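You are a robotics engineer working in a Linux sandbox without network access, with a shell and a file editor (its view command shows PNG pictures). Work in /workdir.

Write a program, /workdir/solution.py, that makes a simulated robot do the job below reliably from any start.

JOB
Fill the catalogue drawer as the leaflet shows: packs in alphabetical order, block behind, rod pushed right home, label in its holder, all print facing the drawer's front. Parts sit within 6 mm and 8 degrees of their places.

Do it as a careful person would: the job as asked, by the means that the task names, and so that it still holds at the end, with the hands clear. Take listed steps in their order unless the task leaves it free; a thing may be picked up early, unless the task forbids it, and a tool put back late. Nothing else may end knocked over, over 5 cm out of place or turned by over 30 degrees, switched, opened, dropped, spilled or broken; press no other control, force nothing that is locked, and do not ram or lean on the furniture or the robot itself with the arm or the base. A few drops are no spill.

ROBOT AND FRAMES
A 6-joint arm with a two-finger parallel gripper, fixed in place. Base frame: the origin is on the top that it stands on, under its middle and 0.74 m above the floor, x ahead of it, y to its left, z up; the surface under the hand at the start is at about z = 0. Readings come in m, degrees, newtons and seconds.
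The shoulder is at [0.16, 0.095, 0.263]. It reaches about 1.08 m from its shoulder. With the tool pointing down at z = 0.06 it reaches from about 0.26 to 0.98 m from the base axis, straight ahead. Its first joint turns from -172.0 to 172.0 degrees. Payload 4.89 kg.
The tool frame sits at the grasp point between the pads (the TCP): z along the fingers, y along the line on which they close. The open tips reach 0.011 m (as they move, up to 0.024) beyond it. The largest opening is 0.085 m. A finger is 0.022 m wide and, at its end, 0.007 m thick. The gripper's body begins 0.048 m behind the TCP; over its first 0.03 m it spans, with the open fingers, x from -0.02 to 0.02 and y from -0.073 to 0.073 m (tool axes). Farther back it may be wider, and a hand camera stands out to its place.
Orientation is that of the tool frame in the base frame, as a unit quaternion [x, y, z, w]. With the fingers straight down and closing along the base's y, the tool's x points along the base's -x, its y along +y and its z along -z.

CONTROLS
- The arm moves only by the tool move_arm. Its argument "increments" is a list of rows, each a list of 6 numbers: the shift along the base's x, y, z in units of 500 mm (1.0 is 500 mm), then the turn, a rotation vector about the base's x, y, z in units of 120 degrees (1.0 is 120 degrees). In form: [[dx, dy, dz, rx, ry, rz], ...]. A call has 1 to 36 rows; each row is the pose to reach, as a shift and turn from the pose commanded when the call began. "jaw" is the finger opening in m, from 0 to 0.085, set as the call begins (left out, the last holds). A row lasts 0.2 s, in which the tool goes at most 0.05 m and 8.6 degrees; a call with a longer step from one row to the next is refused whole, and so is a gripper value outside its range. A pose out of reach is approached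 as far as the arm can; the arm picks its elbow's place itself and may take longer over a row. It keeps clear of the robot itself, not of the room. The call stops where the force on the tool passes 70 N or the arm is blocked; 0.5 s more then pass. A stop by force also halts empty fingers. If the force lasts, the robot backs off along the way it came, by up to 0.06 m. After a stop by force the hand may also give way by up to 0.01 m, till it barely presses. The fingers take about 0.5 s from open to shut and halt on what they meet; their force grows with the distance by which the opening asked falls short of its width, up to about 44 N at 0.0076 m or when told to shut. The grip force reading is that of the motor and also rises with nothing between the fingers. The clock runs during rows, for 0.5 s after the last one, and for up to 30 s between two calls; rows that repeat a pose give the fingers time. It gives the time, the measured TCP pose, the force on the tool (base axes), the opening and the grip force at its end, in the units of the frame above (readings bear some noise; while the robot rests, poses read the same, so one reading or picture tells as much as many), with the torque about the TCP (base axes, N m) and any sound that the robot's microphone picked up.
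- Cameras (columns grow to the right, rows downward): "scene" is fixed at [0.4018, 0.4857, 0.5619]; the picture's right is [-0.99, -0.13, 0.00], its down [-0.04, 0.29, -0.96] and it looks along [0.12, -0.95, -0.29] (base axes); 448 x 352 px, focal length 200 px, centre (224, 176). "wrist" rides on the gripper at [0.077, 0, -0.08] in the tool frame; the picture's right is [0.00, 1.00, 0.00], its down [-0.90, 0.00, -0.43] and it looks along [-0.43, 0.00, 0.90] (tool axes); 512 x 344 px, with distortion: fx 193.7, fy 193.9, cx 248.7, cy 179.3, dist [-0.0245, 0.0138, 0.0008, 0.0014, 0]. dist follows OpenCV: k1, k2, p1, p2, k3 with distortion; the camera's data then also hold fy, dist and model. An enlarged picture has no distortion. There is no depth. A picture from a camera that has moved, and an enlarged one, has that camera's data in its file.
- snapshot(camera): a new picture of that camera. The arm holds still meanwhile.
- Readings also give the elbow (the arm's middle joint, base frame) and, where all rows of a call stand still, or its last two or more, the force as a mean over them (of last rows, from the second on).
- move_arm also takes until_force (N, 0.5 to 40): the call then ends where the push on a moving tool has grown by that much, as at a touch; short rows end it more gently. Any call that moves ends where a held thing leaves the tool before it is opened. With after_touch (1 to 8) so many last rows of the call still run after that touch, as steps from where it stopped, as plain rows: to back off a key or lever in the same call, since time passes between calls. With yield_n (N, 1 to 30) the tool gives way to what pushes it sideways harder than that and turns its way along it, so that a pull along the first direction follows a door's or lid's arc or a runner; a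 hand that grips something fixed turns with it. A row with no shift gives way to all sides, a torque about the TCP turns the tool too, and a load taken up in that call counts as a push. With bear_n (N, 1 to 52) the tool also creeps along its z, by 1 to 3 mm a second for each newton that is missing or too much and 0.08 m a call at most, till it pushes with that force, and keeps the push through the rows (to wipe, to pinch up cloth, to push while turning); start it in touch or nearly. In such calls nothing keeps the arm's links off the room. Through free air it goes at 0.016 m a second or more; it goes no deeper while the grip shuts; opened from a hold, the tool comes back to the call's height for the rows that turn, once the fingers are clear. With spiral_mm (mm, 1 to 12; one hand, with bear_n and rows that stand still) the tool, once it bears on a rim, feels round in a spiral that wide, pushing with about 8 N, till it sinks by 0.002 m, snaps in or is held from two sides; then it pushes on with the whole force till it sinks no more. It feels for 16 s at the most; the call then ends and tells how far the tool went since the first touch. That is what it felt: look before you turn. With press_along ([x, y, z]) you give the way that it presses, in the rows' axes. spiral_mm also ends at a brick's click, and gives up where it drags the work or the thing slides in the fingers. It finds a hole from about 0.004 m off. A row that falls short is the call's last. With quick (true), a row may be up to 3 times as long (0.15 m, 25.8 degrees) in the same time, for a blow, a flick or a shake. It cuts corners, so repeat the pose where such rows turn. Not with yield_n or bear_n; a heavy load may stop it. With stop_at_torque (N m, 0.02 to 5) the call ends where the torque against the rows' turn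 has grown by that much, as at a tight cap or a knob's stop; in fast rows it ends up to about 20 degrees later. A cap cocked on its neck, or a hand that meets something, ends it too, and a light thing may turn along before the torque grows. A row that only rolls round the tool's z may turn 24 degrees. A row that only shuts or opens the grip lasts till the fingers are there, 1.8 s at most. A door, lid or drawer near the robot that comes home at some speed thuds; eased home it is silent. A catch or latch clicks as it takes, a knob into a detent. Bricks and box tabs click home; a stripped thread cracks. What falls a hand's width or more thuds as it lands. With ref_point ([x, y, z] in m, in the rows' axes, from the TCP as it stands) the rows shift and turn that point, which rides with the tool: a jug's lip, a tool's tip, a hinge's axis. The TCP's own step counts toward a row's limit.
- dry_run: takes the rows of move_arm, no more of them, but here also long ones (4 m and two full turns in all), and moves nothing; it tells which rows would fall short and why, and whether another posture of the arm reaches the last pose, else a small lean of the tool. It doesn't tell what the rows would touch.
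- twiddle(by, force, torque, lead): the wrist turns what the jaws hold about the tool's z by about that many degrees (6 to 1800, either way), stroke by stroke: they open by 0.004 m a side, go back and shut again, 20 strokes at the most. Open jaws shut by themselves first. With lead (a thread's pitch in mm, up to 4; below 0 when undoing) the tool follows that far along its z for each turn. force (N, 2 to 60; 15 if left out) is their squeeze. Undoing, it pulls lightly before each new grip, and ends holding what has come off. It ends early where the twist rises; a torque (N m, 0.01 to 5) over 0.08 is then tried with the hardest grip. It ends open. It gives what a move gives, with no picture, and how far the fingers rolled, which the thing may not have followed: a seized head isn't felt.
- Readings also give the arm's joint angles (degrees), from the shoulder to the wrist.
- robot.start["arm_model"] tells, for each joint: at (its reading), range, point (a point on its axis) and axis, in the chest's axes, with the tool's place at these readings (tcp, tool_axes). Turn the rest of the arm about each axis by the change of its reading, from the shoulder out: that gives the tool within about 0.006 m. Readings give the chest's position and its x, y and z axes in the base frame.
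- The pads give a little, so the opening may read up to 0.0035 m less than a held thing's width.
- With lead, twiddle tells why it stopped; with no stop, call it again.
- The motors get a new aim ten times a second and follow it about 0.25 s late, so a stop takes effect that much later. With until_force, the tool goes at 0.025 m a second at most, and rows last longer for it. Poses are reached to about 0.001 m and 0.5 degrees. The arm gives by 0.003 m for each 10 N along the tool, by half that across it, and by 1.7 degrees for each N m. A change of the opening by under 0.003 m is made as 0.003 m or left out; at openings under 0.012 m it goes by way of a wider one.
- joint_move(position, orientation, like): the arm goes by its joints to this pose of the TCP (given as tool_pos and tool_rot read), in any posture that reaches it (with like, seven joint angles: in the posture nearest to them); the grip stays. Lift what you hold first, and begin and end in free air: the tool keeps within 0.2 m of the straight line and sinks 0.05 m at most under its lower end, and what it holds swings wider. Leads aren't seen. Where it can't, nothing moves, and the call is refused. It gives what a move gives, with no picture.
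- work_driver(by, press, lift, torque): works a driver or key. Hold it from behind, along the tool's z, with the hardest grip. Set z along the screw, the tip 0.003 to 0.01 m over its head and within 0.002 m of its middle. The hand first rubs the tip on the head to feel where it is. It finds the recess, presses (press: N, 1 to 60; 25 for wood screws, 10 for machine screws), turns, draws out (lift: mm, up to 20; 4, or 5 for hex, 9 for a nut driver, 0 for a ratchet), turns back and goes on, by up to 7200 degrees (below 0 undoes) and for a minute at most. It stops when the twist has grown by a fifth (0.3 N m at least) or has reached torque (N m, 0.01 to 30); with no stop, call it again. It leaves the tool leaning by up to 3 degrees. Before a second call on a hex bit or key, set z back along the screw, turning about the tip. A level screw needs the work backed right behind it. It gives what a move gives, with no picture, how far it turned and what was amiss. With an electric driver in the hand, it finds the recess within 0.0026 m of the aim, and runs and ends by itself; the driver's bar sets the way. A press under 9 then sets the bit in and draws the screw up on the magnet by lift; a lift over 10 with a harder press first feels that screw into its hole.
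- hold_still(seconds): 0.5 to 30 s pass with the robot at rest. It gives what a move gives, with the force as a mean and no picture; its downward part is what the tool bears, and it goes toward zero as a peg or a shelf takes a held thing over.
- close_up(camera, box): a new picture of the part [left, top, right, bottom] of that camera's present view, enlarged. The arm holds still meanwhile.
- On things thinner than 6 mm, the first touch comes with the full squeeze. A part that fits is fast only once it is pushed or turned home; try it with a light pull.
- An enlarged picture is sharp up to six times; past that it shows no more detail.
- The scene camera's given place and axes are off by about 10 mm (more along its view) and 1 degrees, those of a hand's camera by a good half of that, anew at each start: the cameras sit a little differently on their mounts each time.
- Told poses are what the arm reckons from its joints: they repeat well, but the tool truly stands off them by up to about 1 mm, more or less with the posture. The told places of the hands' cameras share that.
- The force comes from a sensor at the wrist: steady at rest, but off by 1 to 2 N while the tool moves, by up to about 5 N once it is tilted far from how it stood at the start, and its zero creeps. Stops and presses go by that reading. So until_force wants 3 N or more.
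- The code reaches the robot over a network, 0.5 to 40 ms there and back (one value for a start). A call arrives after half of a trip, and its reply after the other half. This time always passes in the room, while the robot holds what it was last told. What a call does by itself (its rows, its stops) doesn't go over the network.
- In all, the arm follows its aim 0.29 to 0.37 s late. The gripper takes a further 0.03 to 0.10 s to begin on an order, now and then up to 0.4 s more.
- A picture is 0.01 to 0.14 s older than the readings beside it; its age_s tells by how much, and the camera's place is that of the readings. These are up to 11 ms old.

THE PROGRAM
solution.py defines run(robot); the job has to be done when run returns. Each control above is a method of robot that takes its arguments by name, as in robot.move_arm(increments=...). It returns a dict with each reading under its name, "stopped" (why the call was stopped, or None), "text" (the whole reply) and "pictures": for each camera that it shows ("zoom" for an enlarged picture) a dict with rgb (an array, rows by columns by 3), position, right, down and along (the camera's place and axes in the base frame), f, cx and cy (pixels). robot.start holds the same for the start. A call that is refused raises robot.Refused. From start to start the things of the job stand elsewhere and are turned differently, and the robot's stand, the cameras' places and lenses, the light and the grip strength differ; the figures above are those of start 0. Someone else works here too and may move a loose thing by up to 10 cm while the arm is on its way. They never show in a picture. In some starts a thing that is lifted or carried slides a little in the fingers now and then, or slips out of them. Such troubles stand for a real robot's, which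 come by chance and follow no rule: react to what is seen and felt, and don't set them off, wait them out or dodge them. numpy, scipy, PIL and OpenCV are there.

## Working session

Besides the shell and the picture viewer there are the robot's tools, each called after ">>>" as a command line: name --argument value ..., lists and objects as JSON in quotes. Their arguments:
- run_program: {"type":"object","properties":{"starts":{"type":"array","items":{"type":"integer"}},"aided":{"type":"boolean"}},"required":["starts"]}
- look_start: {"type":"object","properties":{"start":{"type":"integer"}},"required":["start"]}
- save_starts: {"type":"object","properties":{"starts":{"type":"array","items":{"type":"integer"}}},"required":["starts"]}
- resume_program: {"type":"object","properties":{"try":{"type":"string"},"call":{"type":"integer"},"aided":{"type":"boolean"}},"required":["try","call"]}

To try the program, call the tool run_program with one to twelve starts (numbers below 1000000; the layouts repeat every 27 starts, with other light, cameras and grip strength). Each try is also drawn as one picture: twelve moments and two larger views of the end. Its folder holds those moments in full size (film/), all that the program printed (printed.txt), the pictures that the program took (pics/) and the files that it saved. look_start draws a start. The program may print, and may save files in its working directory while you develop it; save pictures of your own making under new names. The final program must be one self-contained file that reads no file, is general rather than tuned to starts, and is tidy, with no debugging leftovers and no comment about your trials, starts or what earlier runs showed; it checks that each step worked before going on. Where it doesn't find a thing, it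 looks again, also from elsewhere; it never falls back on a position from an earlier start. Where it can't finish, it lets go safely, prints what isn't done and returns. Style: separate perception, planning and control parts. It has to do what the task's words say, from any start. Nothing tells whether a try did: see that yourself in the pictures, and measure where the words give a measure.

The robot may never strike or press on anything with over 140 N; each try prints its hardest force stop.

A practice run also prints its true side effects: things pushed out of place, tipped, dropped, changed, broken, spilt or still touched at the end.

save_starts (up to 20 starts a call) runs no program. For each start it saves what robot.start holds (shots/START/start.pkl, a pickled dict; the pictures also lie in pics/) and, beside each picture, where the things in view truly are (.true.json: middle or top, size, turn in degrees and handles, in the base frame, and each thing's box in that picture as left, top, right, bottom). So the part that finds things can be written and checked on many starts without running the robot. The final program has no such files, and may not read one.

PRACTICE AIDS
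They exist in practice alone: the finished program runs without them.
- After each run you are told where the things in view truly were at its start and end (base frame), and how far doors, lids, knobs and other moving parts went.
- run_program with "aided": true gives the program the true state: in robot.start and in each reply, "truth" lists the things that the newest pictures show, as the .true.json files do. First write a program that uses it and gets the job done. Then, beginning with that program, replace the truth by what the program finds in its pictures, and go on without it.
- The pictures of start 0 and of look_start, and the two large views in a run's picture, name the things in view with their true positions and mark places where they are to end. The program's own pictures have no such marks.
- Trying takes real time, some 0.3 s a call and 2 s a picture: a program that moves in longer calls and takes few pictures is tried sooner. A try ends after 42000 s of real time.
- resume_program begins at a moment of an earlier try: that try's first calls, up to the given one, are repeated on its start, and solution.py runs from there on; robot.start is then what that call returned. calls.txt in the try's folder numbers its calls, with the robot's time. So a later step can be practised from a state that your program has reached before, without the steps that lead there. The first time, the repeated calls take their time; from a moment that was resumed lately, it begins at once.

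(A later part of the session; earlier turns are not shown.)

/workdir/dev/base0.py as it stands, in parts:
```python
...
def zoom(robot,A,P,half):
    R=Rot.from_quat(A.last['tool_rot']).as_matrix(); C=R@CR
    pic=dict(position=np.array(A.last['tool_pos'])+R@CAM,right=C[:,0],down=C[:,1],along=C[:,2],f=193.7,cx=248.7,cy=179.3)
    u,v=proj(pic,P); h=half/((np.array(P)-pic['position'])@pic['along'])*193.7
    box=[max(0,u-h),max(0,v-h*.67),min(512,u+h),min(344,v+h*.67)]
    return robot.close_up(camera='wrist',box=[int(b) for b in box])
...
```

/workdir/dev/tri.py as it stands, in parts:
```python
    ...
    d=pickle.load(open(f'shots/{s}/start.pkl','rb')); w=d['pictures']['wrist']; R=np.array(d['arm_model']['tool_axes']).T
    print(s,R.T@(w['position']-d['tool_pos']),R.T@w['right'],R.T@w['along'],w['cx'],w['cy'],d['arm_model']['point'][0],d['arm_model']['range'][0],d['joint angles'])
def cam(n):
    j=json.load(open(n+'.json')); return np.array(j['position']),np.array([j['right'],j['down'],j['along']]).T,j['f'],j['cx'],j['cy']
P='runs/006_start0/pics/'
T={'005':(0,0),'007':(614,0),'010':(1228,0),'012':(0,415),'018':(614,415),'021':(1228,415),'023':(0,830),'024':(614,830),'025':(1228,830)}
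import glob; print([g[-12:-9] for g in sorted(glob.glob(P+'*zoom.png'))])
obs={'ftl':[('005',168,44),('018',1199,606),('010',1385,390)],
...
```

```bash
cd /workdir; cat > dev/measure.py <<'E'
# offline: joint fit of part dimensions, poses and camera mount from start-0 close-ups
import json,numpy as np,pickle,cv2,glob,sys,itertools
from scipy.spatial.transform import Rotation as Rot
from scipy.optimize import least_squares
np.set_printoptions(precision=4,suppress=True,linewidth=200)
def load(n):
    j=json.load(open(n+'.json')); im=cv2.imread(n+'.png')
    return dict(n=n,p=np.array(j['position'])*1000,R=Rot.from_matrix(np.array([j['right'],j['down'],j['along']]).T).as_matrix(),f=j['f'],c=np.array([j['cx'],j['cy']])-.5,im=im,g=cv2.GaussianBlur(im.astype(np.float32),(0,0),.6))
def box(x0,x1,y0,y1,z0,z1):
    lo=np.minimum([x0,y0,z0],[x1,y1,z1]);hi=np.maximum([x0,y0,z0],[x1,y1,z1]);return np.array([lo,hi],float)
def edges(b):
    E=[]
    for ax in range(3):
        for i,j in itertools.product((0,1),(0,1)):
            a=np.zeros(3);a[(ax+1)%3]=b[i,(ax+1)%3];a[(ax+2)%3]=b[j,(ax+2)%3];c=a.copy();a[ax]=b[0,ax];c[ax]=b[1,ax];E.append([a,c])
    return E
def circ(y,z,r,n=24):
    P=[[r*np.cos(t),y,z+r*np.sin(t)] for t in np.linspace(0,2*np.pi,n+1)];P=np.array(P);P[:,[0]]/=np.cos(np.pi/n);P[:,2]=z+(P[:,2]-z)/np.cos(np.pi/n)
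    return [[P[i],P[i+1]] for i in range(n)]
def cyl(eye,y0,y1,z,r,r1=None):
    r1=r if r1 is None else r1
    v=np.array([eye[0],0,eye[2]-z]);D=np.linalg.norm(v);v/=D;s=np.array([v[2],0,-v[0]]);k=r/D
    return [[np.array([0,y0,z])+r*(v*k+q*s*np.sqrt(1-k*k)),np.array([0,y1,z])+r1*(v*k+q*s*np.sqrt(1-k*k))] for q in(-1,1)]
def drawer(d,eye):
    F=box(-76,76,0,d['ft'],0,96);B=[F];E=edges(F)
    for s in(-1,1):
        b=box(s*d['wi'],s*d['wo'],d['ft'],d['L'],0,d['sh']);B.append(b);E+=edges(b)
        b=box(s*d['hi'],s*d['ho'],-d['hd'],0,d['hz0'],d['hz1']);B.append(b);E+=edges(b)
        b=box(s*d['hl'],s*d['hi'],-d['hd'],-d['hs'],d['hz0'],d['lz1']);B.append(b);E+=edges(b)
        E+=[[[s*d['wi'],d['ft'],d['fl']],[s*d['wi'],d['Li'],d['fl']]]]
    b=box(-d['hi'],d['hi'],-d['hd'],0,d['hzb'],d['hz0']);B.append(b);E+=edges(b)
    b=box(-d['wi'],d['wi'],d['Li'],d['L'],0,d['bh']);B.append(b);E+=edges(b)
    B.append(box(-d['wi']-1,d['wi']+1,d['ft']-1,d['Li']+1,-1,d['fl']))
    E+=[[[-d['wi'],y,d['fl']],[d['wi'],y,d['fl']]] for y in(d['ft'],d['Li'])]
    E+=circ(-.2,d['oz'],d['or'],12)+circ(-.2,d['oz'],d['oR'])+circ(d['Li'],d['oz'],d['obr'],12)
    E+=cyl(eye,-d['py0'],-d['py1'],d['pz'],d['pr'])+cyl(eye,0,-10,d['pz'],d['ps'])+circ(-d['py1'],d['pz'],d['pr'])
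    B.append(box(-7.5,7.5,-18,-14,d['pz']-7.5,d['pz']+7.5))
    return B,E
def pack(d,eye):
    b=box(-d['pw'],d['pw'],-d['pt'],d['pt'],0,d['ph']);t=box(d['tx0'],d['tx1'],-d['pt'],-d['pt']+d['tt'],d['ph']-1,d['th'])
    E=edges(b)+edges(t)
    for s in(-1,1):
        E+=[[[-62,s*d['pc'],d['ph']],[62,s*d['pc'],d['ph']]]]+circ(s*d['pt'],d['phz'],d['phr'],12)+[[[-62,s*d['pt'],z],[62,s*d['pt'],z]] for z in(d['b0'],d['b1'])]
    E+=edges(box(-d['lw'],d['lw'],-d['pt'],-d['pt']+3,d['l0'],d['l1']))
    return [b,t],E
def block(d,eye):
    b=box(-d['kw'],d['kw'],-d['kt'],d['kt'],0,d['kh']);t=box(-d['gw'],d['gw'],-d['gt'],d['gt'],d['kh'],96)
    return [b,t],edges(b)+edges(t)+circ(d['kt'],d['khz'],d['khr'],12)+circ(-d['kt'],d['khz'],d['khr'],12)
def label(d,eye):
    B=[box(-d['aw'],d['aw'],-d['at'],d['at'],d['a0'],d['a1']),box(-24,24,-16,16,0,d['s0'])]+[box(-24,24,s*d['sy0'],s*d['sy1'],d['s0'],d['s1']) for s in(-1,1)]
    return B,sum([edges(b) for b in B],[])+[[[-29,-1,d['ar']],[29,-1,d['ar']]]]
def rod(d,eye):
    z=d['rz']
    return [],cyl(eye,-96.5+d['k0'],-96.5+d['k1'],z,d['kr'])+cyl(eye,-76,d['t0'],z,d['rr'])+cyl(eye,d['t0'],96.5,z,d['rr'],d['tr'])+[[[-.6,96.5,z],[.6,96.5,z]]]+cyl(eye,-96.5+d['k1'],-96.5+d['k2'],z,d['kr'],6)
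def rest(d,eye):
    B=[box(-17,17,-70,70,0,d['r0'])]+[box(s*d['rx0'],s*d['rx1'],q*d['ry0'],q*d['ry1'],d['r0'],d['r1']) for s in(-1,1) for q in(-1,1)]
    return B+[box(-2.5,2.5,-90,90,18,22)],sum([edges(b) for b in B],[])
D=dict(ft=18,wi=64.5,wo=71.5,L=177,sh=58,hi=29.5,ho=34,hd=5.2,hz0=65,hz1=95,hl=24.7,hs=3.5,lz1=94,fl=6,Li=169,hzb=61,bh=58,oz=17,oR=7.5,obr=3.3,py0=15,py1=19,pz=48,pr=10,ps=5,
 pw=62.5,pt=12,ph=76,tx0=-62.5,tx1=-36,tt=2,th=92,pc=11,phz=11,phr=4,b0=26,b1=30,lw=29,l0=37,l1=67,kw=62.5,kt=12,kh=50,gw=17,gt=9,khz=11,khr=4,aw=29,at=1,a0=6,a1=38,s0=6,sy0=1.3,sy1=8,s1=13,ar=33,rz=20,k0=2,k1=18,k2=20,kr=8,t0=90,rr=2.5,tr=.7,r0=6,rx0=3,rx1=9,ry0=60,ry1=66,r1=23);D['or']=3.3
A='runs/005_start0/pics/';Bp='runs/006_start0/pics/'
Z=sorted(g[:-4] for g in glob.glob(A+'*zoom.png'))
O=[(drawer,[544-78*np.cos(.035),-336+2.7,-92],[Bp+k+'_zoom' for k in['005','007','010','012','016','018','021','023','024','025']]+Z[:1]),
 (pack,[288,-414,-53],Z[7:10]),(label,[151,-313,-149],Z[10:13]),(rod,[254,-103,-85],Z[13:17]),(rest,[254,-103,-85],Z[13:17]),(block,[779,-309,177],Z[17:20])]
S={n:load(n) for o in O for n in o[2]}; keys=list(D)
grp={};
for n,s in S.items(): s['k']=grp.setdefault(next((g for g in grp if np.linalg.norm(np.array(g)-s['p'])<2),tuple(s['p'])),len(grp))
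x=np.r_[[-4.9,5.1,11.2,.33,-.69,.18],[D[k] for k in keys],np.concatenate([o[1] for o in O]),np.zeros(6*len(grp))];x0=x.copy();i0=6+len(keys);i1=i0+3*len(O)
def camobj(x,i,s):
    e=x[:6]+x[i1+6*s['k']:][:6];R=s['R']@Rot.from_rotvec(e[3:],degrees=True).as_matrix();p=s['p']+s['R']@e[:3]
    q=x[i0+3*i:][:3];Ro=Rot.from_euler('z',q[2],degrees=True).as_matrix();return Ro.T@R,Ro.T@(p-[q[0],q[1],0])
def pr(s,R,p,P): c=(P-p)@R;return c[...,:2]/c[...,2:]*s['f']+s['c']
def samples(x,i,s):
    R,p=camobj(x,i,s);B,E=O[i][0](dict(zip(keys,x[6:])),p);E=np.array(E,float);U=pr(s,R,p,E);L=np.linalg.norm(U[:,1]-U[:,0],axis=1)
    n=np.where(L>2.5,np.clip(L//8,1,200),0).astype(int);I=np.repeat(np.arange(len(E)),n);t=np.concatenate([(np.arange(k)+.5)/k for k in n])
    P=E[I,0]+(E[I,1]-E[I,0])*t[:,None];u=pr(s,R,p,P);ok=(u>6).all(1)&(u<[506,338]).all(1)
    for b in B:
        a=(b[0]+.1-p)/(P-p);c=(b[1]-.1-p)/(P-p);ok&=~(np.minimum(a,c).max(1)<np.minimum(np.maximum(a,c).min(1),1))
    T=((U[:,1]-U[:,0])/(L[:,None]+1e-9))[I];return I[ok],t[ok],u[ok],T[ok]
def match(x,mm):
    M=[]
    for i,o in enumerate(O):
        for n in o[2]:
            s=S[n];I,t,u,T=samples(x,i,s);N=T[:,::-1]*[1,-1];r=max(1.5,mm*s['f']/np.linalg.norm(camobj(x,i,s)[1]-[0,0,50]))
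            k=np.arange(-r-1,r+1.01,.25);G=u[:,None,None]+N[:,None,None]*k[None,:,None,None]+T[:,None,None]*np.arange(-1.5,2,1)[None,None,:,None]
            G=G.reshape(len(u),-1,2).astype(np.float32);v=cv2.remap(s['g'],G[...,0],G[...,1],cv2.INTER_CUBIC).reshape(len(u),len(k),-1,3).mean(2)
            g=np.linalg.norm(v[:,4:]-v[:,:-4],axis=2);j=g.argmax(1);ok=(j>0)&(j<g.shape[1]-1)&(g.max(1)>2.5)
            M.append((i,s,I[ok],t[ok],(u+N*k[j+2][:,None])[ok],N[ok]))
    return M
def res(x,M):
    r=[]
    for i,s,I,t,u,N in M:
        R,p=camobj(x,i,s);E=np.array(O[i][0](dict(zip(keys,x[6:])),p)[1],float);r.append(((pr(s,R,p,E[I,0]+(E[I,1]-E[I,0])*t[:,None])-u)*N).sum(1))
    return np.concatenate(r)
sig=np.r_[[10]*3,[1]*3,[4]*len(keys),[1]*(3*len(O)),[.15,.15,.15,.04,.04,.04]*len(grp)]
for mm in(3,3,2,2,1.5,1,.7,.5,.4):
    M=match(x,mm);r=res(x,M);J=np.array([(res(x+1e-3*e,M)-r)/1e-3 for e in np.eye(len(x))]).T;dx=x*0
    for it in range(10):
        w=1/(1+((r+J@dx)/max(.5,mm))**2);dx=-np.linalg.solve((J.T*w)@J+np.diag(sig**-2.),J.T@(w*r)+(x-x0)/sig**2)
    x+=dx
print('med',np.median(abs(r)),x[:6]);print({k:round(float(v),2) for k,v in zip(keys,x[6:])});print(x[i0:i1].reshape(-1,3));print(x[i1:].reshape(-1,6).std(0))
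T=[]
for i,n in[(0,0),(0,5),(0,6),(0,8),(0,9),(0,3),(1,2),(2,0),(3,2),(3,3),(5,1),(1,1)]:
    s=S[O[i][2][n]];im=s['im'].copy()
    for u in samples(x,i,s)[2]: cv2.circle(im,tuple(np.round(u*16).astype(int)),12,(0,255,0),-1,cv2.LINE_AA,4)
    T.append(im[:344])
cv2.imwrite('pics/m.png',np.vstack([np.hstack(T[k:k+3]) for k in range(0,12,3)]))
E
time python3 dev/measure.py
```

```text
med 0.24999999999765726 [-6.6903  2.9136 13.8514 -0.1334 -0.3361 -0.0646]
{'ft': 18.09, 'wi': 65.34, 'wo': 71.81, 'L': 177.32, 'sh': 58.66, 'hi': 29.86, 'ho': 34.0, 'hd': 5.4, 'hz0': 64.93, 'hz1': 94.97, 'hl': 25.01, 'hs': 5.45, 'lz1': 93.87, 'fl': 5.14, 'Li': 169.27, 'hzb': 61.04, 'bh': 58.11, 'oz': 16.85, 'oR': 7.04, 'obr': 4.46, 'py0': 15.0, 'py1': 19.03, 'pz': 48.03, 'pr': 9.96, 'ps': 5.1, 'pw': 63.02, 'pt': 10.09, 'ph': 77.31, 'tx0': -61.7, 'tx1': -37.23, 'tt': 2.02, 'th': 94.26, 'pc': 10.05, 'phz': 11.68, 'phr': 3.44, 'b0': 30.92, 'b1': 30.92, 'lw': 27.78, 'l0': 38.35, 'l1': 68.62, 'kw': 62.55, 'kt': 12.02, 'kh': 51.97, 'gw': 16.33, 'gt': 6.68, 'khz': 10.93, 'khr': 3.99, 'aw': 29.2, 'at': -0.0, 'a0': 6.0, 'a1': 37.65, 's0': 4.88, 'sy0': 0.49, 'sy1': 8.02, 's1': 12.26, 'ar': 33.73, 'rz': 16.47, 'k0': 2.0, 'k1': 16.78, 'k2': 18.63, 'kr': 7.81, 't0': 90.0, 'rr': -0.0, 'tr': 0.01, 'r0': 0.03, 'rx0': -3.44, 'rx1': 8.89, 'ry0': 59.96, 'ry1': 66.41, 'r1': 16.76, 'or': 3.15}
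[[ 465.8288 -333.2274  -91.7603]
 [ 287.7922 -413.8738  -53.3393]
 [ 151.6313 -313.235  -148.9191]
 [ 253.2092 -102.6191  -85.2914]
 [ 253.1998 -103.5175  -85.235 ]
 [ 779.1937 -308.612   176.8131]]
[0.0506 0.2114 0.0683 0.0658 0.0158 0.0229]
real	0m19.489s
user	0m21.157s
sys	0m0.190s
```

View /workdir/pics/m.png

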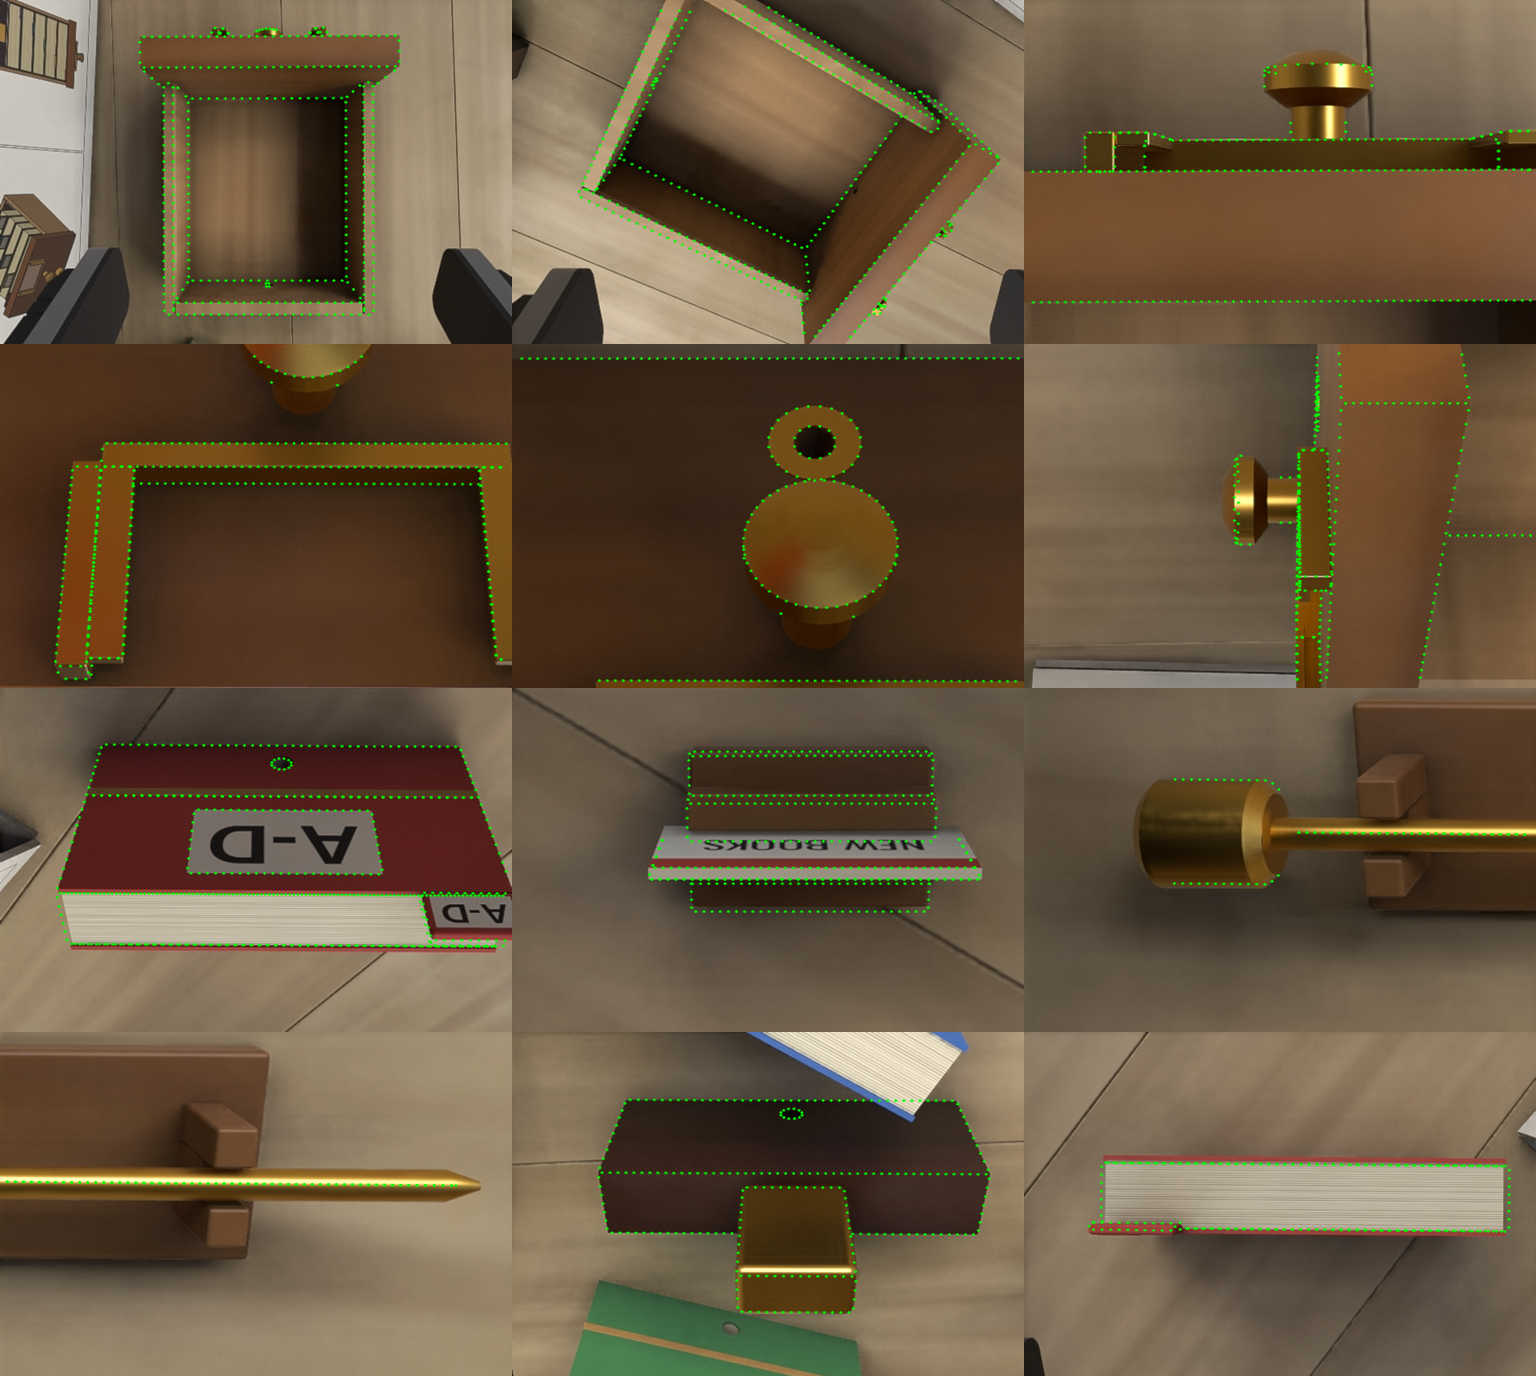

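```bash
cd /workdir; python3 - <<'E'
s=open('dev/measure.py').read()
s=s.replace("j=g.argmax(1);ok=(j>0)&(j<g.shape[1]-1)&(g.max(1)>2.5)","pk=(g>=np.roll(g,1,1))&(g>np.roll(g,-1,1))&(g>2.5);pk[:,[0,-1]]=0;j=(pk*g**.3*np.exp(-(k[2:-2]/r*1.5)**2)).argmax(1);ok=pk.any(1)")
s=s.replace("[-4.9,5.1,11.2,.33,-.69,.18]","[-6.7,2.9,13.8,-.13,-.33,-.06]").replace("np.zeros(6*len(grp))]","np.zeros(6*len(grp)+6)]").replace("*len(grp)]\n","*len(grp),[2,2,1,1,1,1]]\n")
s=s.replace("def camobj(x,i,s):","def camobj(x,i,s):\n    s['x']=x[-6:]").replace("*s['f']+s['c']","*s['f']*(1+s['x'][:2]/100)+s['c']+s['x'][2:4]")
s=s.replace("for mm in(3,3,2,2,1.5,1,.7,.5,.4)","for mm in(2,2,2,1.5,1.5,1,.7,.5,.4)").replace("print(x[i1:].reshape(-1,6).std(0))","print(x[i1:-6].reshape(-1,6).std(0),x[-6:])")
s=s.replace(";D['or']=3.3",";D['or']=3.3;D.update(wi=65,wo=72,hi=30,hs=4,hd=5.4,kh=52,fl=6,gw=16.5,gt=8,b0=28,b1=31,ar=34,pc=10.5,r0=5,obr=4)")
s=s.replace("[544-78*np.cos(.035),-336+2.7,-92]","[465.8,-333.2,-91.76]").replace("[151,-313,-149]","[151.3,-312.7,-148.9]").replace("[254,-103,-85]","[253.7,-102.9,-85.3]").replace("[288,-414,-53]","[287.8,-413.9,-53.3]")
open('dev/measure.py','w').write(s)
E
python3 dev/measure.py
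```

```text
med 0.24999999995372016 [-6.7445  2.7991 13.3169 -0.0843 -0.3227 -0.0646]
{'ft': 18.1, 'wi': 65.42, 'wo': 71.83, 'L': 177.46, 'sh': 58.47, 'hi': 29.93, 'ho': 34.04, 'hd': 5.41, 'hz0': 64.89, 'hz1': 94.9, 'hl': 25.06, 'hs': 3.7, 'lz1': 93.97, 'fl': 4.99, 'Li': 169.37, 'hzb': 61.01, 'bh': 57.99, 'oz': 16.82, 'oR': 7.03, 'obr': 4.53, 'py0': 15.0, 'py1': 19.04, 'pz': 48.01, 'pr': 9.96, 'ps': 5.14, 'pw': 62.65, 'pt': 12.07, 'ph': 75.94, 'tx0': -62.54, 'tx1': -37.75, 'tt': 2.28, 'th': 92.09, 'pc': 10.54, 'phz': 10.99, 'phr': 4.06, 'b0': 26.95, 'b1': 31.01, 'lw': 27.68, 'l0': 38.62, 'l1': 68.86, 'kw': 62.63, 'kt': 12.03, 'kh': 51.79, 'gw': 16.3, 'gt': 8.4, 'khz': 10.79, 'khr': 3.98, 'aw': 29.25, 'at': 1.06, 'a0': 5.34, 'a1': 37.53, 's0': 4.62, 'sy0': 1.33, 'sy1': 8.89, 's1': 11.93, 'ar': 37.58, 'rz': 17.25, 'k0': 2.0, 'k1': 16.72, 'k2': 17.23, 'kr': 8.79, 't0': 90.75, 'rr': 1.71, 'tr': 2.58, 'r0': -0.0, 'rx0': 3.44, 'rx1': 8.88, 'ry0': 60.06, 'ry1': 66.52, 'r1': 16.75, 'or': 3.14}
[[ 465.759  -333.2319  -91.7633]
 [ 288.0649 -413.6827  -53.3451]
 [ 151.1502 -312.2529 -148.8932]
 [ 253.0763 -103.1678  -85.2369]
 [ 253.0893 -103.3176  -85.2396]
 [ 779.1113 -308.4808  176.8039]]
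[0.064  0.1351 0.068  0.0345 0.0118 0.0234] [ 0.1268  0.2963  0.0573 -0.2425  0.      0.    ]
```

View /workdir/pics/m.png

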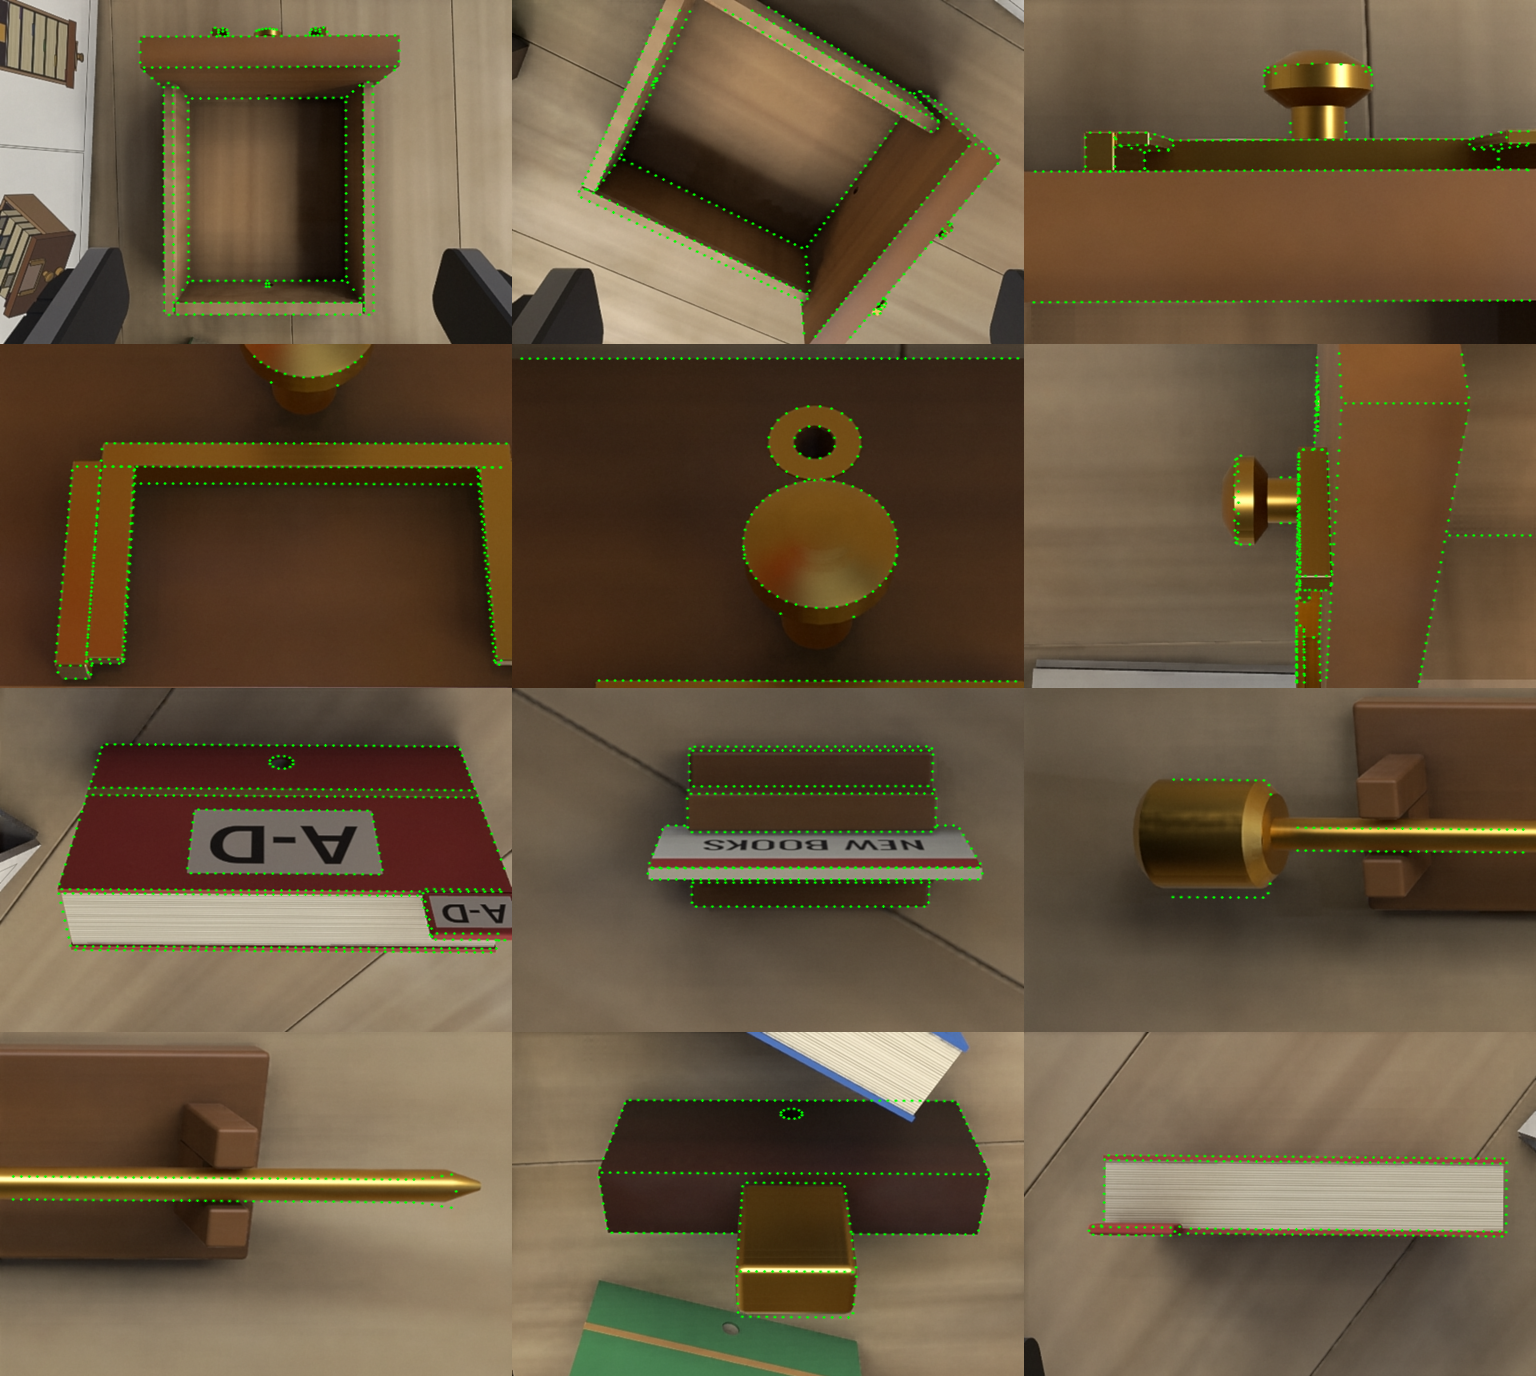

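```bash
cd /workdir; cat > dev/ortho0.py <<'E'
import pickle,numpy as np,cv2
T=[]
for s in (1,2,4,9,12,14,23,24,15,21):
    p=pickle.load(open(f'shots/{s}/start.pkl','rb'))['pictures']['scene']
    X,Y=np.meshgrid(np.arange(1.2,-.4,-.004),np.arange(1.2,-.8,-.005),indexing='ij')
    d=np.stack([X,Y,X*0+.0],-1)-p['position'];z=np.maximum(d@p['along'],1e-3)
    im=cv2.remap(p['rgb'],(d@p['right']/z*p['f']+p['cx']).astype('f4'),(d@p['down']/z*p['f']+p['cy']).astype('f4'),cv2.INTER_LINEAR)
    im2=p['rgb'].copy()
    for zz,c in((0.02,(255,0,0)),(0.1,(0,255,0))):
        d=np.array([[.15*np.cos(t),.15*np.sin(t),zz] for t in np.arange(0,6.3,.1)]+[[0,0,zz]])-p['position'];z=d@p['along']
        for u,v in zip(d@p['right']/z*p['f']+p['cx'],d@p['down']/z*p['f']+p['cy']): cv2.circle(im2,(int(u),int(v)),1,c,-1)
    T.append(im2)
cv2.imwrite('pics/m.png',np.vstack([np.hstack(T[:4]),np.hstack(T[4:8])])[...,::-1])
E
python3 dev/ortho0.py
```

```text
(no output)
```

View /workdir/pics/m.png

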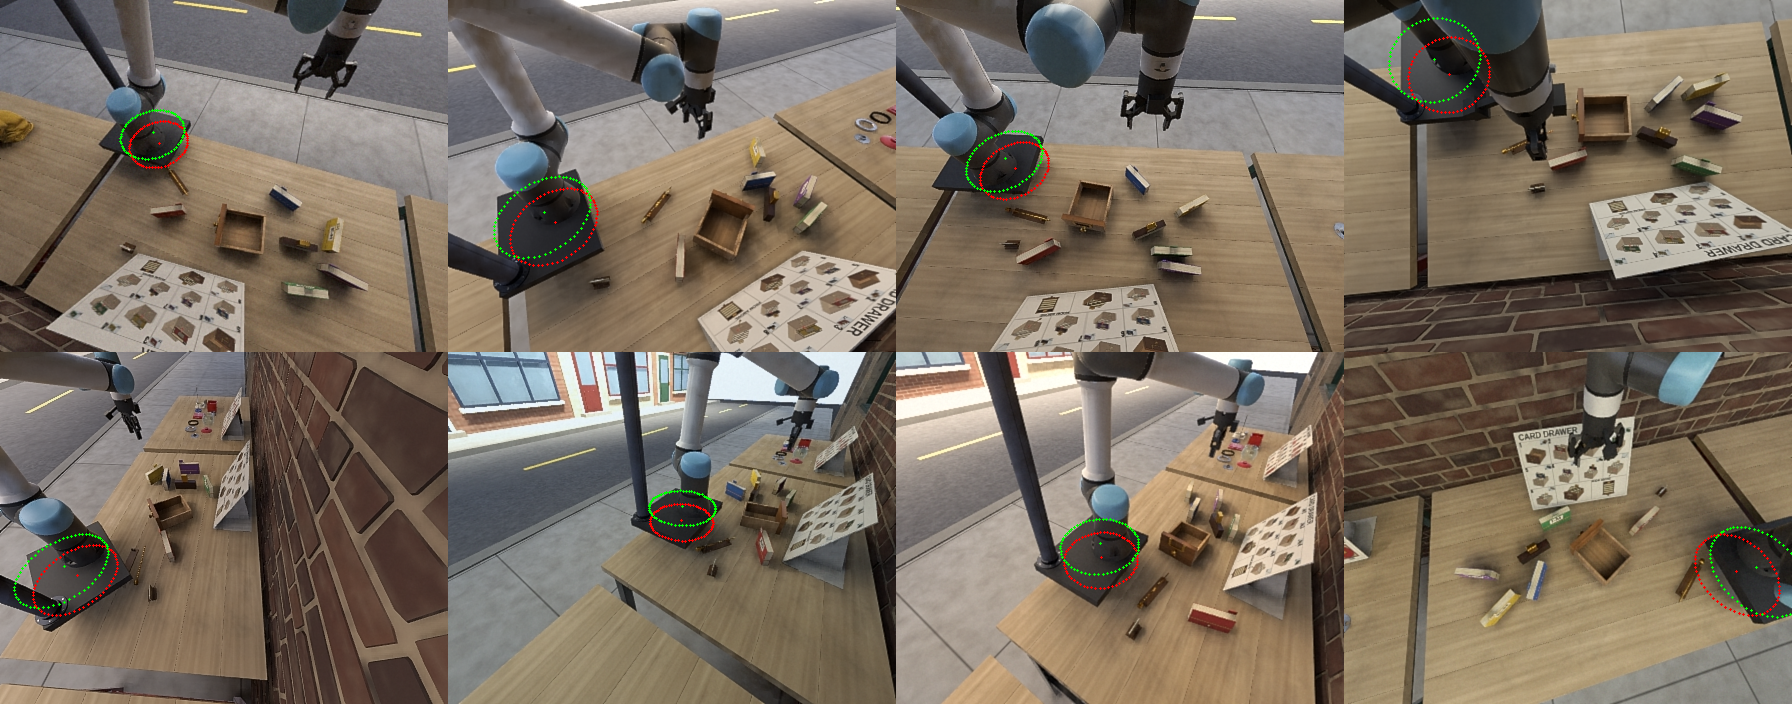

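```bash
cd /workdir; python3 - <<'E'
import pickle,numpy as np
O={1:(0,0),2:(448,0),4:(896,0),12:(0,352),23:(896,352),14:(448,352)}
C={'+x-y':[(2,603,248),(4,932,187),(1,99,147),(23,1098,602),(12,130,575),(14,696,543)],'-x-y':[(2,500,296),(23,1034,566),(12,48,628),(14,631,520)],'+x+y':[(2,592,178),(4,1040,190),(1,170,165),(23,1147,537),(12,98,520)],'-x+y':[(4,1042,135),(1,191,120)],'pole':[(2,512,275),(23,1054,566),(12,52,606),(14,646,520)]}
for k,L in C.items():
    A=0;b=0
    for s,u,v in L:
        p=pickle.load(open(f'shots/{s}/start.pkl','rb'))['pictures']['scene']
        d=p['right']*(u-O[s][0]-p['cx'])/p['f']+p['down']*(v-O[s][1]-p['cy'])/p['f']+p['along'];d/=np.linalg.norm(d)
        M=np.eye(3)-np.outer(d,d);A=A+M;b=b+M@p['position']
        print('  ',s,np.round(p['position']+d*(.1-p['position'][2])/d[2],3),end='')
    print('\n',k,np.linalg.solve(A,b))
E
```

```text
   2 [ 0.139 -0.211  0.1  ]   4 [ 0.145 -0.232  0.1  ]   1 [ 0.156 -0.192  0.1  ]   23 [ 0.142 -0.21   0.1  ]   12 [ 0.168 -0.194  0.1  ]   14 [ 0.175 -0.182  0.1  ]
 +x-y [ 0.15680864 -0.20423688  0.1083748 ]
   2 [-0.136 -0.207  0.1  ]   23 [-0.131 -0.214  0.1  ]   12 [-0.087 -0.199  0.1  ]   14 [-0.113 -0.213  0.1  ]
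 -x-y [-0.09097415 -0.22931483  0.13519711]
   2 [0.178 0.069 0.1  ]   4 [0.134 0.183 0.1  ]   1 [0.134 0.16  0.1  ]   23 [0.139 0.128 0.1  ]   12 [0.169 0.163 0.1  ]
 +x+y [0.14451845 0.15184937 0.07522099]
   4 [-0.134  0.118  0.1  ]   1 [-0.135  0.139  0.1  ]
 -x+y [0.34961599 0.46807791 0.66216868]
   2 [-0.106 -0.165  0.1  ]   23 [-0.072 -0.177  0.1  ]   12 [-0.065 -0.134  0.1  ]   14 [-0.063 -0.178  0.1  ]
 pole [-0.06745545 -0.17394718  0.11574941]
```

```bash
cd /workdir; mkdir -p src; cat > src/a_head.py <<'E'
"""Fill a catalogue drawer: five card packs, the follower block, the rod, the label.

Parts of this file: geometry, shapes, perception, planning, control, the job.
Lengths are in metres and angles in degrees; a pose is a 4 x 4 matrix.
"""
import itertools

import cv2
import numpy as np
from scipy.spatial.transform import Rotation

MM = 0.001
UP = np.array([0.0, 0.0, 1.0])


class Setback(Exception):
    """A step did not work; it may be tried again."""


# ============================================================================
# Geometry
# ============================================================================

def frame(rotation=None, position=(0.0, 0.0, 0.0)):
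    pose = np.eye(4)
    if rotation is not None:
        pose[:3, :3] = rotation
    pose[:3, 3] = position
    return pose


def shift(x=0.0, y=0.0, z=0.0):
    return frame(position=(x, y, z))


def turn(axis, degrees):
    i, j = {"x": (1, 2), "y": (2, 0), "z": (0, 1)}[axis]
    c, s = np.cos(np.radians(degrees)), np.sin(np.radians(degrees))
    pose = np.eye(4)
    pose[i, i], pose[i, j], pose[j, i], pose[j, j] = c, -s, s, c
    return pose


def inverse(pose):
    return frame(pose[:3, :3].T, -pose[:3, :3].T @ pose[:3, 3])


def apply(pose, points):
    return np.asarray(points) @ pose[:3, :3].T + pose[:3, 3]


def from_twist(twist):
    """Pose of a shift (m) and a rotation vector (radians)."""
    return frame(cv2.Rodrigues(np.array(twist[3:], float))[0], twist[:3])


def to_twist(pose):
    return np.r_[pose[:3, 3], Rotation.from_matrix(pose[:3, :3]).as_rotvec()]


def adjoint(pose):
    """Carries a small twist from the pose's own frame to its parent's."""
    rotation = pose[:3, :3]
    lever = np.cross(np.eye(3), pose[:3, 3]) @ rotation
    return np.block([[rotation, lever], [np.zeros((3, 3)), rotation]])


def apart(first, second):
    """Distance and angle between two poses."""
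    chord = np.linalg.norm(first[:3, :3] - second[:3, :3]) / np.sqrt(8)
    return np.linalg.norm(first[:3, 3] - second[:3, 3]), 2 * np.degrees(np.arcsin(min(chord, 1.0)))


def blend(first, second, share):
    twist = to_twist(inverse(first) @ second)
    return first @ from_twist(twist * share)


def bearing(vector):
    return np.degrees(np.arctan2(vector[1], vector[0]))


def wrap(degrees):
    return (degrees + 180.0) % 360.0 - 180.0


def unit(vector):
    return np.asarray(vector) / (np.linalg.norm(vector, axis=-1, keepdims=True) + 1e-12)


def upright(pose):
    """The pose set level on the table."""
    return shift(*pose[:2, 3]) @ turn("z", bearing(pose[:3, 0]))


DOWN = turn("y", 180)
E
cat > src/kin.py <<'E'


class Kinematics:
    """Closed-form kinematics of the arm, elbow up; sizes are taken from its model."""

    def __init__(self, start):
        model = start["arm_model"]
        point = np.array(model["point"]) + start["chest position"]
        tcp = np.array(model["tcp"]) + start["chest position"]
        side = np.array(model["axis"][1])
        in_plane = np.eye(3) - np.outer(side, side)
        self.shoulder = point[0]
        self.upper = np.linalg.norm(in_plane @ (point[3] - point[1]))
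        self.fore = np.linalg.norm(in_plane @ (point[4] - point[3]))
        self.offset = side @ (point[5] - point[0])
        self.wrist = np.linalg.norm(point[6] - point[5])
        self.hand = np.linalg.norm(tcp - point[6])
        limits = np.delete(np.array(model["range"]), 2, axis=0)
        self.low = np.maximum(limits[:, 0] + 2.0, [-180, -180, 14, -180, 20, -180])
        self.high = np.minimum(limits[:, 1] - 2.0, [180, 180, 180, 280, 160, 180])

    def joints(self, pose):
        """Joint angles that give this tool pose, or None."""
        centre = pose[:3, 3] - self.hand * pose[:3, 2] - self.shoulder
        radius = np.hypot(centre[0], centre[1])
        if radius < self.offset + 0.04:
            return None
        swing = bearing(centre) - np.degrees(np.arcsin(self.offset / radius))
        m = (turn("z", -swing) @ pose @ DOWN)[:3, :3]
        pitch = np.arctan2(m[0, 2], m[2, 2])
        out = np.sqrt(radius ** 2 - self.offset ** 2) - self.wrist * np.cos(pitch)
        high = centre[2] + self.wrist * np.sin(pitch)
        cosine = (out ** 2 + high ** 2 - self.upper ** 2 - self.fore ** 2) / (2 * self.upper * self.fore)
        if abs(cosine) >= 1:
            return None
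        elbow = np.arccos(cosine)
        lift = np.arctan2(out, high) - np.arctan2(self.fore * np.sin(elbow), self.upper + self.fore * cosine)
        angles = np.degrees([0, lift, elbow, lift + elbow - pitch, np.pi / 2 + np.arcsin(np.clip(m[1, 2], -1, 1)),
                             -np.arctan2(m[1, 0], m[1, 1])])
        angles[0] = swing
        return angles if np.all((angles >= self.low) & (angles <= self.high)) else None

    def chain(self, angles):
        """The tool pose, and the places of the elbow and the three wrist joints."""
        swing, lift, elbow, bend, tilt, roll = angles
        at_elbow = frame(position=self.shoulder) @ turn("z", swing) @ turn("y", lift) @ shift(z=self.upper)
        first = at_elbow @ turn("y", elbow) @ shift(z=self.fore) @ turn("y", -bend)
        second = first @ shift(y=self.offset)
        third = second @ shift(x=self.wrist)
        tool = third @ turn("x", 90 - tilt) @ turn("z", -roll) @ DOWN @ shift(z=self.hand)
        return tool, np.array([link[:3, 3] for link in (at_elbow, first, second, third)])

    def pose(self, angles):
        return self.chain(angles)[0]
E
cat src/a_head.py src/kin.py - > /tmp/t.py <<'E'
import pickle
d=pickle.load(open('shots/0/start.pkl','rb'));K=Kinematics(d);print(vars(K))
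for p,q,j in[([0.5743, -0.4762, 0.3379],[0.725, 0.674, -0.105, 0.099],[-49.8, 23.6, 81.7, 117.3, 101.4, 43.1]),([0.2258, -0.1562, 0.2025],[0.928, 0.324, 0.157, -0.093],[-96.5, -35.9, 148.2, 94.5, 78.5, 43.2])]:
    T=frame(Rotation.from_quat(q).as_matrix(),p);print(K.joints(T).round(1),j,apart(K.pose(K.joints(T)),T))
T=from_twist([.1,.2,.3,.4,.5,.6]);x=np.array([1,2,3,4,5,6])*1e-5;print(to_twist(T@from_twist(x)@inverse(T)),adjoint(T)@x)
E
python3 /tmp/t.py
cat src/a_head.py src/kin.py - > solution.py <<'E'
import pickle
MOUNT=frame(Rotation.from_matrix(np.array([[0,1,0],[-0.903,0,-0.4297],[-0.4297,0,0.903]]).T).as_matrix(),[.0776,.0009,-.0808])
def run(robot):
    K=Kinematics(robot.start); S=dict(last=robot.start); out=[]; TR={}
    cur=lambda: frame(Rotation.from_quat(S['last']['tool_rot']).as_matrix(),S['last']['tool_pos'])
    def keep(tag,r,cam):
        out.append(dict(tag=tag,pic=r['pictures'][cam],truth=r['truth'],tool=cur(),gap=S['last']['finger_gap']))
        for t in r['truth']: TR[t['name']]=t
    def go(T,**kw):
        q1=K.joints(T)
        if q1 is None: print('no ik'); return False
        q0=K.joints(cur()); P=[K.pose(q0+(q1-q0)*t) for t in np.linspace(0,1,400)]; L=[P[0]]
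        for p in P:
            d,a=apart(p,L[-1])
            if d>.04 or a>7: L.append(p)
        L=L[1:]+[T]*2
        for i in range(0,len(L),18):
            c=cur()
            S['last']=robot.move_arm(increments=[list((p[:3,3]-c[:3,3])/.5)+list(Rotation.from_matrix(p[:3,:3]@c[:3,:3].T).as_rotvec(degrees=True)/120) for p in L[i:i+18]],**kw)
        e=apart(cur(),T)
        if S['last']['stopped'] or e[0]>.001: print('err',e,S['last']['stopped'])
        return True
    keep('scene',robot.start,'scene');keep('start',robot.start,'wrist')
    azs=[-80,-53,-27,0,27,53,80]
    if cur()[1,3]>0: azs=azs[::-1]
    go(shift(.06)@turn('z',bearing(cur()[:2,3]-[.06,0]))@shift(.38,0,.42)@turn('z',-bearing(cur()[:2,3]-[.06,0]))@DOWN)
    for az in azs:
        go(shift(.06)@turn('z',az)@shift(.42,0,.48)@turn('y',-14)@turn('z',-90)@DOWN@turn('y',8)); keep('sweep',robot.snapshot(camera='wrist'),'wrist')
    keep('fingers',robot.close_up(camera='wrist',box=[110,165,390,344]),'zoom')
    for name in ['oak catalogue drawer','yellow card pack','purple card pack','green card pack','red card pack','drawer label','brass card rod']:
        if name not in TR: print('unseen',name); continue
        c=np.array(TR[name]['centre']); r=np.hypot(c[0]-.06,c[1]); az=bearing(c[:2]-[.06,0])
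        lean=np.interp(r,[.15,.3,.6,1],[-15,0,0,35])
        for yaw in ([-110,-20,70] if 'oak' in name else [-90] if r<.35 else [0]):
            T=frame(position=c)@turn('z',az)@turn('y',-lean)@turn('z',yaw)@DOWN@turn('y',10 if r<.35 else -5)@shift(z=-.24)@turn('y',10)@shift(x=-.04)
            if not go(T): continue
            keep('near '+name,robot.snapshot(camera='wrist'),'wrist')
            d=apply(inverse(T@MOUNT),TR[name]['centre']);u,v=d[:2]/d[2]*193.7+[248.7,179.3];h=(.19 if 'oak' in name else .06 if 'label' in name else .13)/d[2]*193.7
            keep('zoom '+name,robot.close_up(camera='wrist',box=[int(b) for b in[max(0,u-h),max(0,v-h*.67),min(512,u+h),min(344,v+h*.67)]]),'zoom')
    pickle.dump(out,open('data.pkl','wb'))
E
```

```text
{'shoulder': array([6.02e-02, 1.00e-04, 2.63e-01]), 'upper': np.float64(0.42500907778281966), 'fore': np.float64(0.39201645361054577), 'offset': np.float64(0.13403337), 'wrist': np.float64(0.141436204700211), 'hand': np.float64(0.1421), 'low': array([-168.,  -93.,   14.,  -64.,   20., -173.]), 'high': array([168., 110., 162., 271., 160., 173.])}
[-51.6  26.2  94.6 133.2 101.1  41.4] [-49.8, 23.6, 81.7, 117.3, 101.4, 43.1] (np.float64(1.3597399555105182e-16), np.float64(2.4424142994997508e-14))Traceback (most recent call last):
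  File "/tmp/t.py", line 154, in <module>
    T=frame(Rotation.from_quat(q).as_matrix(),p);print(K.joints(T).round(1),j,apart(K.pose(K.joints(T)),T))
                                                       ^^^^^^^^^^^^^^^^^
AttributeError: 'NoneType' object has no attribute 'round'
```

>>> run_program --starts '[0,14]' --aided true

```text
start 0: the program ran to its end; ended at 46 s after 45 calls; force stops 0; side effects: none; picture: runs/007_start0/film.png
truly, at the start (base frame, m): oak catalogue drawer middle [0.544, -0.336, 0.048], turned -92.0 degrees; red card pack middle [0.288, -0.414, 0.046], turned -53.0 degrees; yellow card pack middle [0.765, -0.104, 0.046], turned 139.0 degrees; green card pack middle [0.744, -0.415, 0.046], turned -21.0 degrees; blue card pack middle [0.766, -0.223, 0.046], turned 147.0 degrees; purple card pack middle [0.955, -0.332, 0.046], turned -156.0 degrees; follower block middle [0.779, -0.309, 0.048], turned 177.0 degrees; brass card rod middle [0.254, -0.103, 0.02], turned -85.0 degrees; drawer label middle [0.151, -0.313, 0.022], turned -149.0 degrees; catalogue leaflet middle [0.567, -0.581, 0.133], turned 176.0 degrees; rod rest middle [0.254, -0.103, 0.012], turned -175.0 degrees
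truly, at the end (base frame, m): oak catalogue drawer middle [0.544, -0.336, 0.048], turned -92.0 degrees; red card pack middle [0.288, -0.414, 0.046], turned -53.0 degrees; yellow card pack middle [0.765, -0.104, 0.046], turned 139.0 degrees; green card pack middle [0.744, -0.415, 0.046], turned -21.0 degrees; blue card pack middle [0.766, -0.223, 0.046], turned 147.0 degrees; purple card pack middle [0.955, -0.332, 0.046], turned -156.0 degrees; follower block middle [0.779, -0.309, 0.048], turned 177.0 degrees; brass card rod middle [0.254, -0.103, 0.02], turned -85.0 degrees; drawer label middle [0.151, -0.313, 0.022], turned -149.0 degrees; rod rest middle [0.254, -0.103, 0.012], turned -175.0 degrees; slotted label stand middle [0.151, -0.313, 0.007], turned -149.0 degrees
err (np.float64(0.0011041244257013947), np.float64(0.25546105908496175)) None
err (np.float64(0.12574155649420912), np.float64(17.05908372662578)) None
err (np.float64(0.0011744388752488396), np.float64(0.4091916259929978)) None
err (np.float64(0.0012034932357419027), np.float64(0.30407634069403056)) None
err (np.float64(0.001312600510441528), np.float64(0.5696739811621102)) None
err (np.float64(0.0646226513656381), np.float64(32.35114169026832)) None

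start 14: the program ran to its end; ended at 44 s after 45 calls; force stops 0; side effects: none; picture: runs/007_start14/film.png
truly, at the start (base frame, m): oak catalogue drawer middle [0.335, 0.225, 0.048], turned 101.0 degrees; red card pack middle [0.388, -0.005, 0.046], turned -65.0 degrees; yellow card pack middle [0.178, 0.654, 0.046], turned 118.0 degrees; green card pack middle [0.409, 0.463, 0.046], turned -97.0 degrees; blue card pack middle [0.128, 0.399, 0.046], turned 157.0 degrees; purple card pack middle [0.332, 0.621, 0.046], turned -99.0 degrees; follower block middle [0.227, 0.461, 0.048], turned -90.0 degrees; brass card rod middle [0.216, -0.067, 0.02], turned -33.0 degrees; catalogue leaflet middle [0.576, 0.193, 0.133], turned -94.0 degrees
truly, at the end (base frame, m): oak catalogue drawer middle [0.335, 0.225, 0.048], turned 101.0 degrees; red card pack middle [0.388, -0.005, 0.046], turned -65.0 degrees; yellow card pack middle [0.178, 0.654, 0.046], turned 118.0 degrees; green card pack middle [0.409, 0.463, 0.046], turned -97.0 degrees; blue card pack middle [0.128, 0.399, 0.046], turned 157.0 degrees; purple card pack middle [0.332, 0.621, 0.046], turned -99.0 degrees; follower block middle [0.227, 0.461, 0.048], turned -90.0 degrees; brass card rod middle [0.216, -0.067, 0.02], turned -33.0 degrees; drawer label middle [0.26, -0.197, 0.022], turned -78.0 degrees; slotted label stand middle [0.26, -0.197, 0.007], turned -78.0 degrees; rod rest middle [0.216, -0.067, 0.012], turned -123.0 degrees
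err (np.float64(0.15198794502686439), np.float64(18.47472698579617)) None
```

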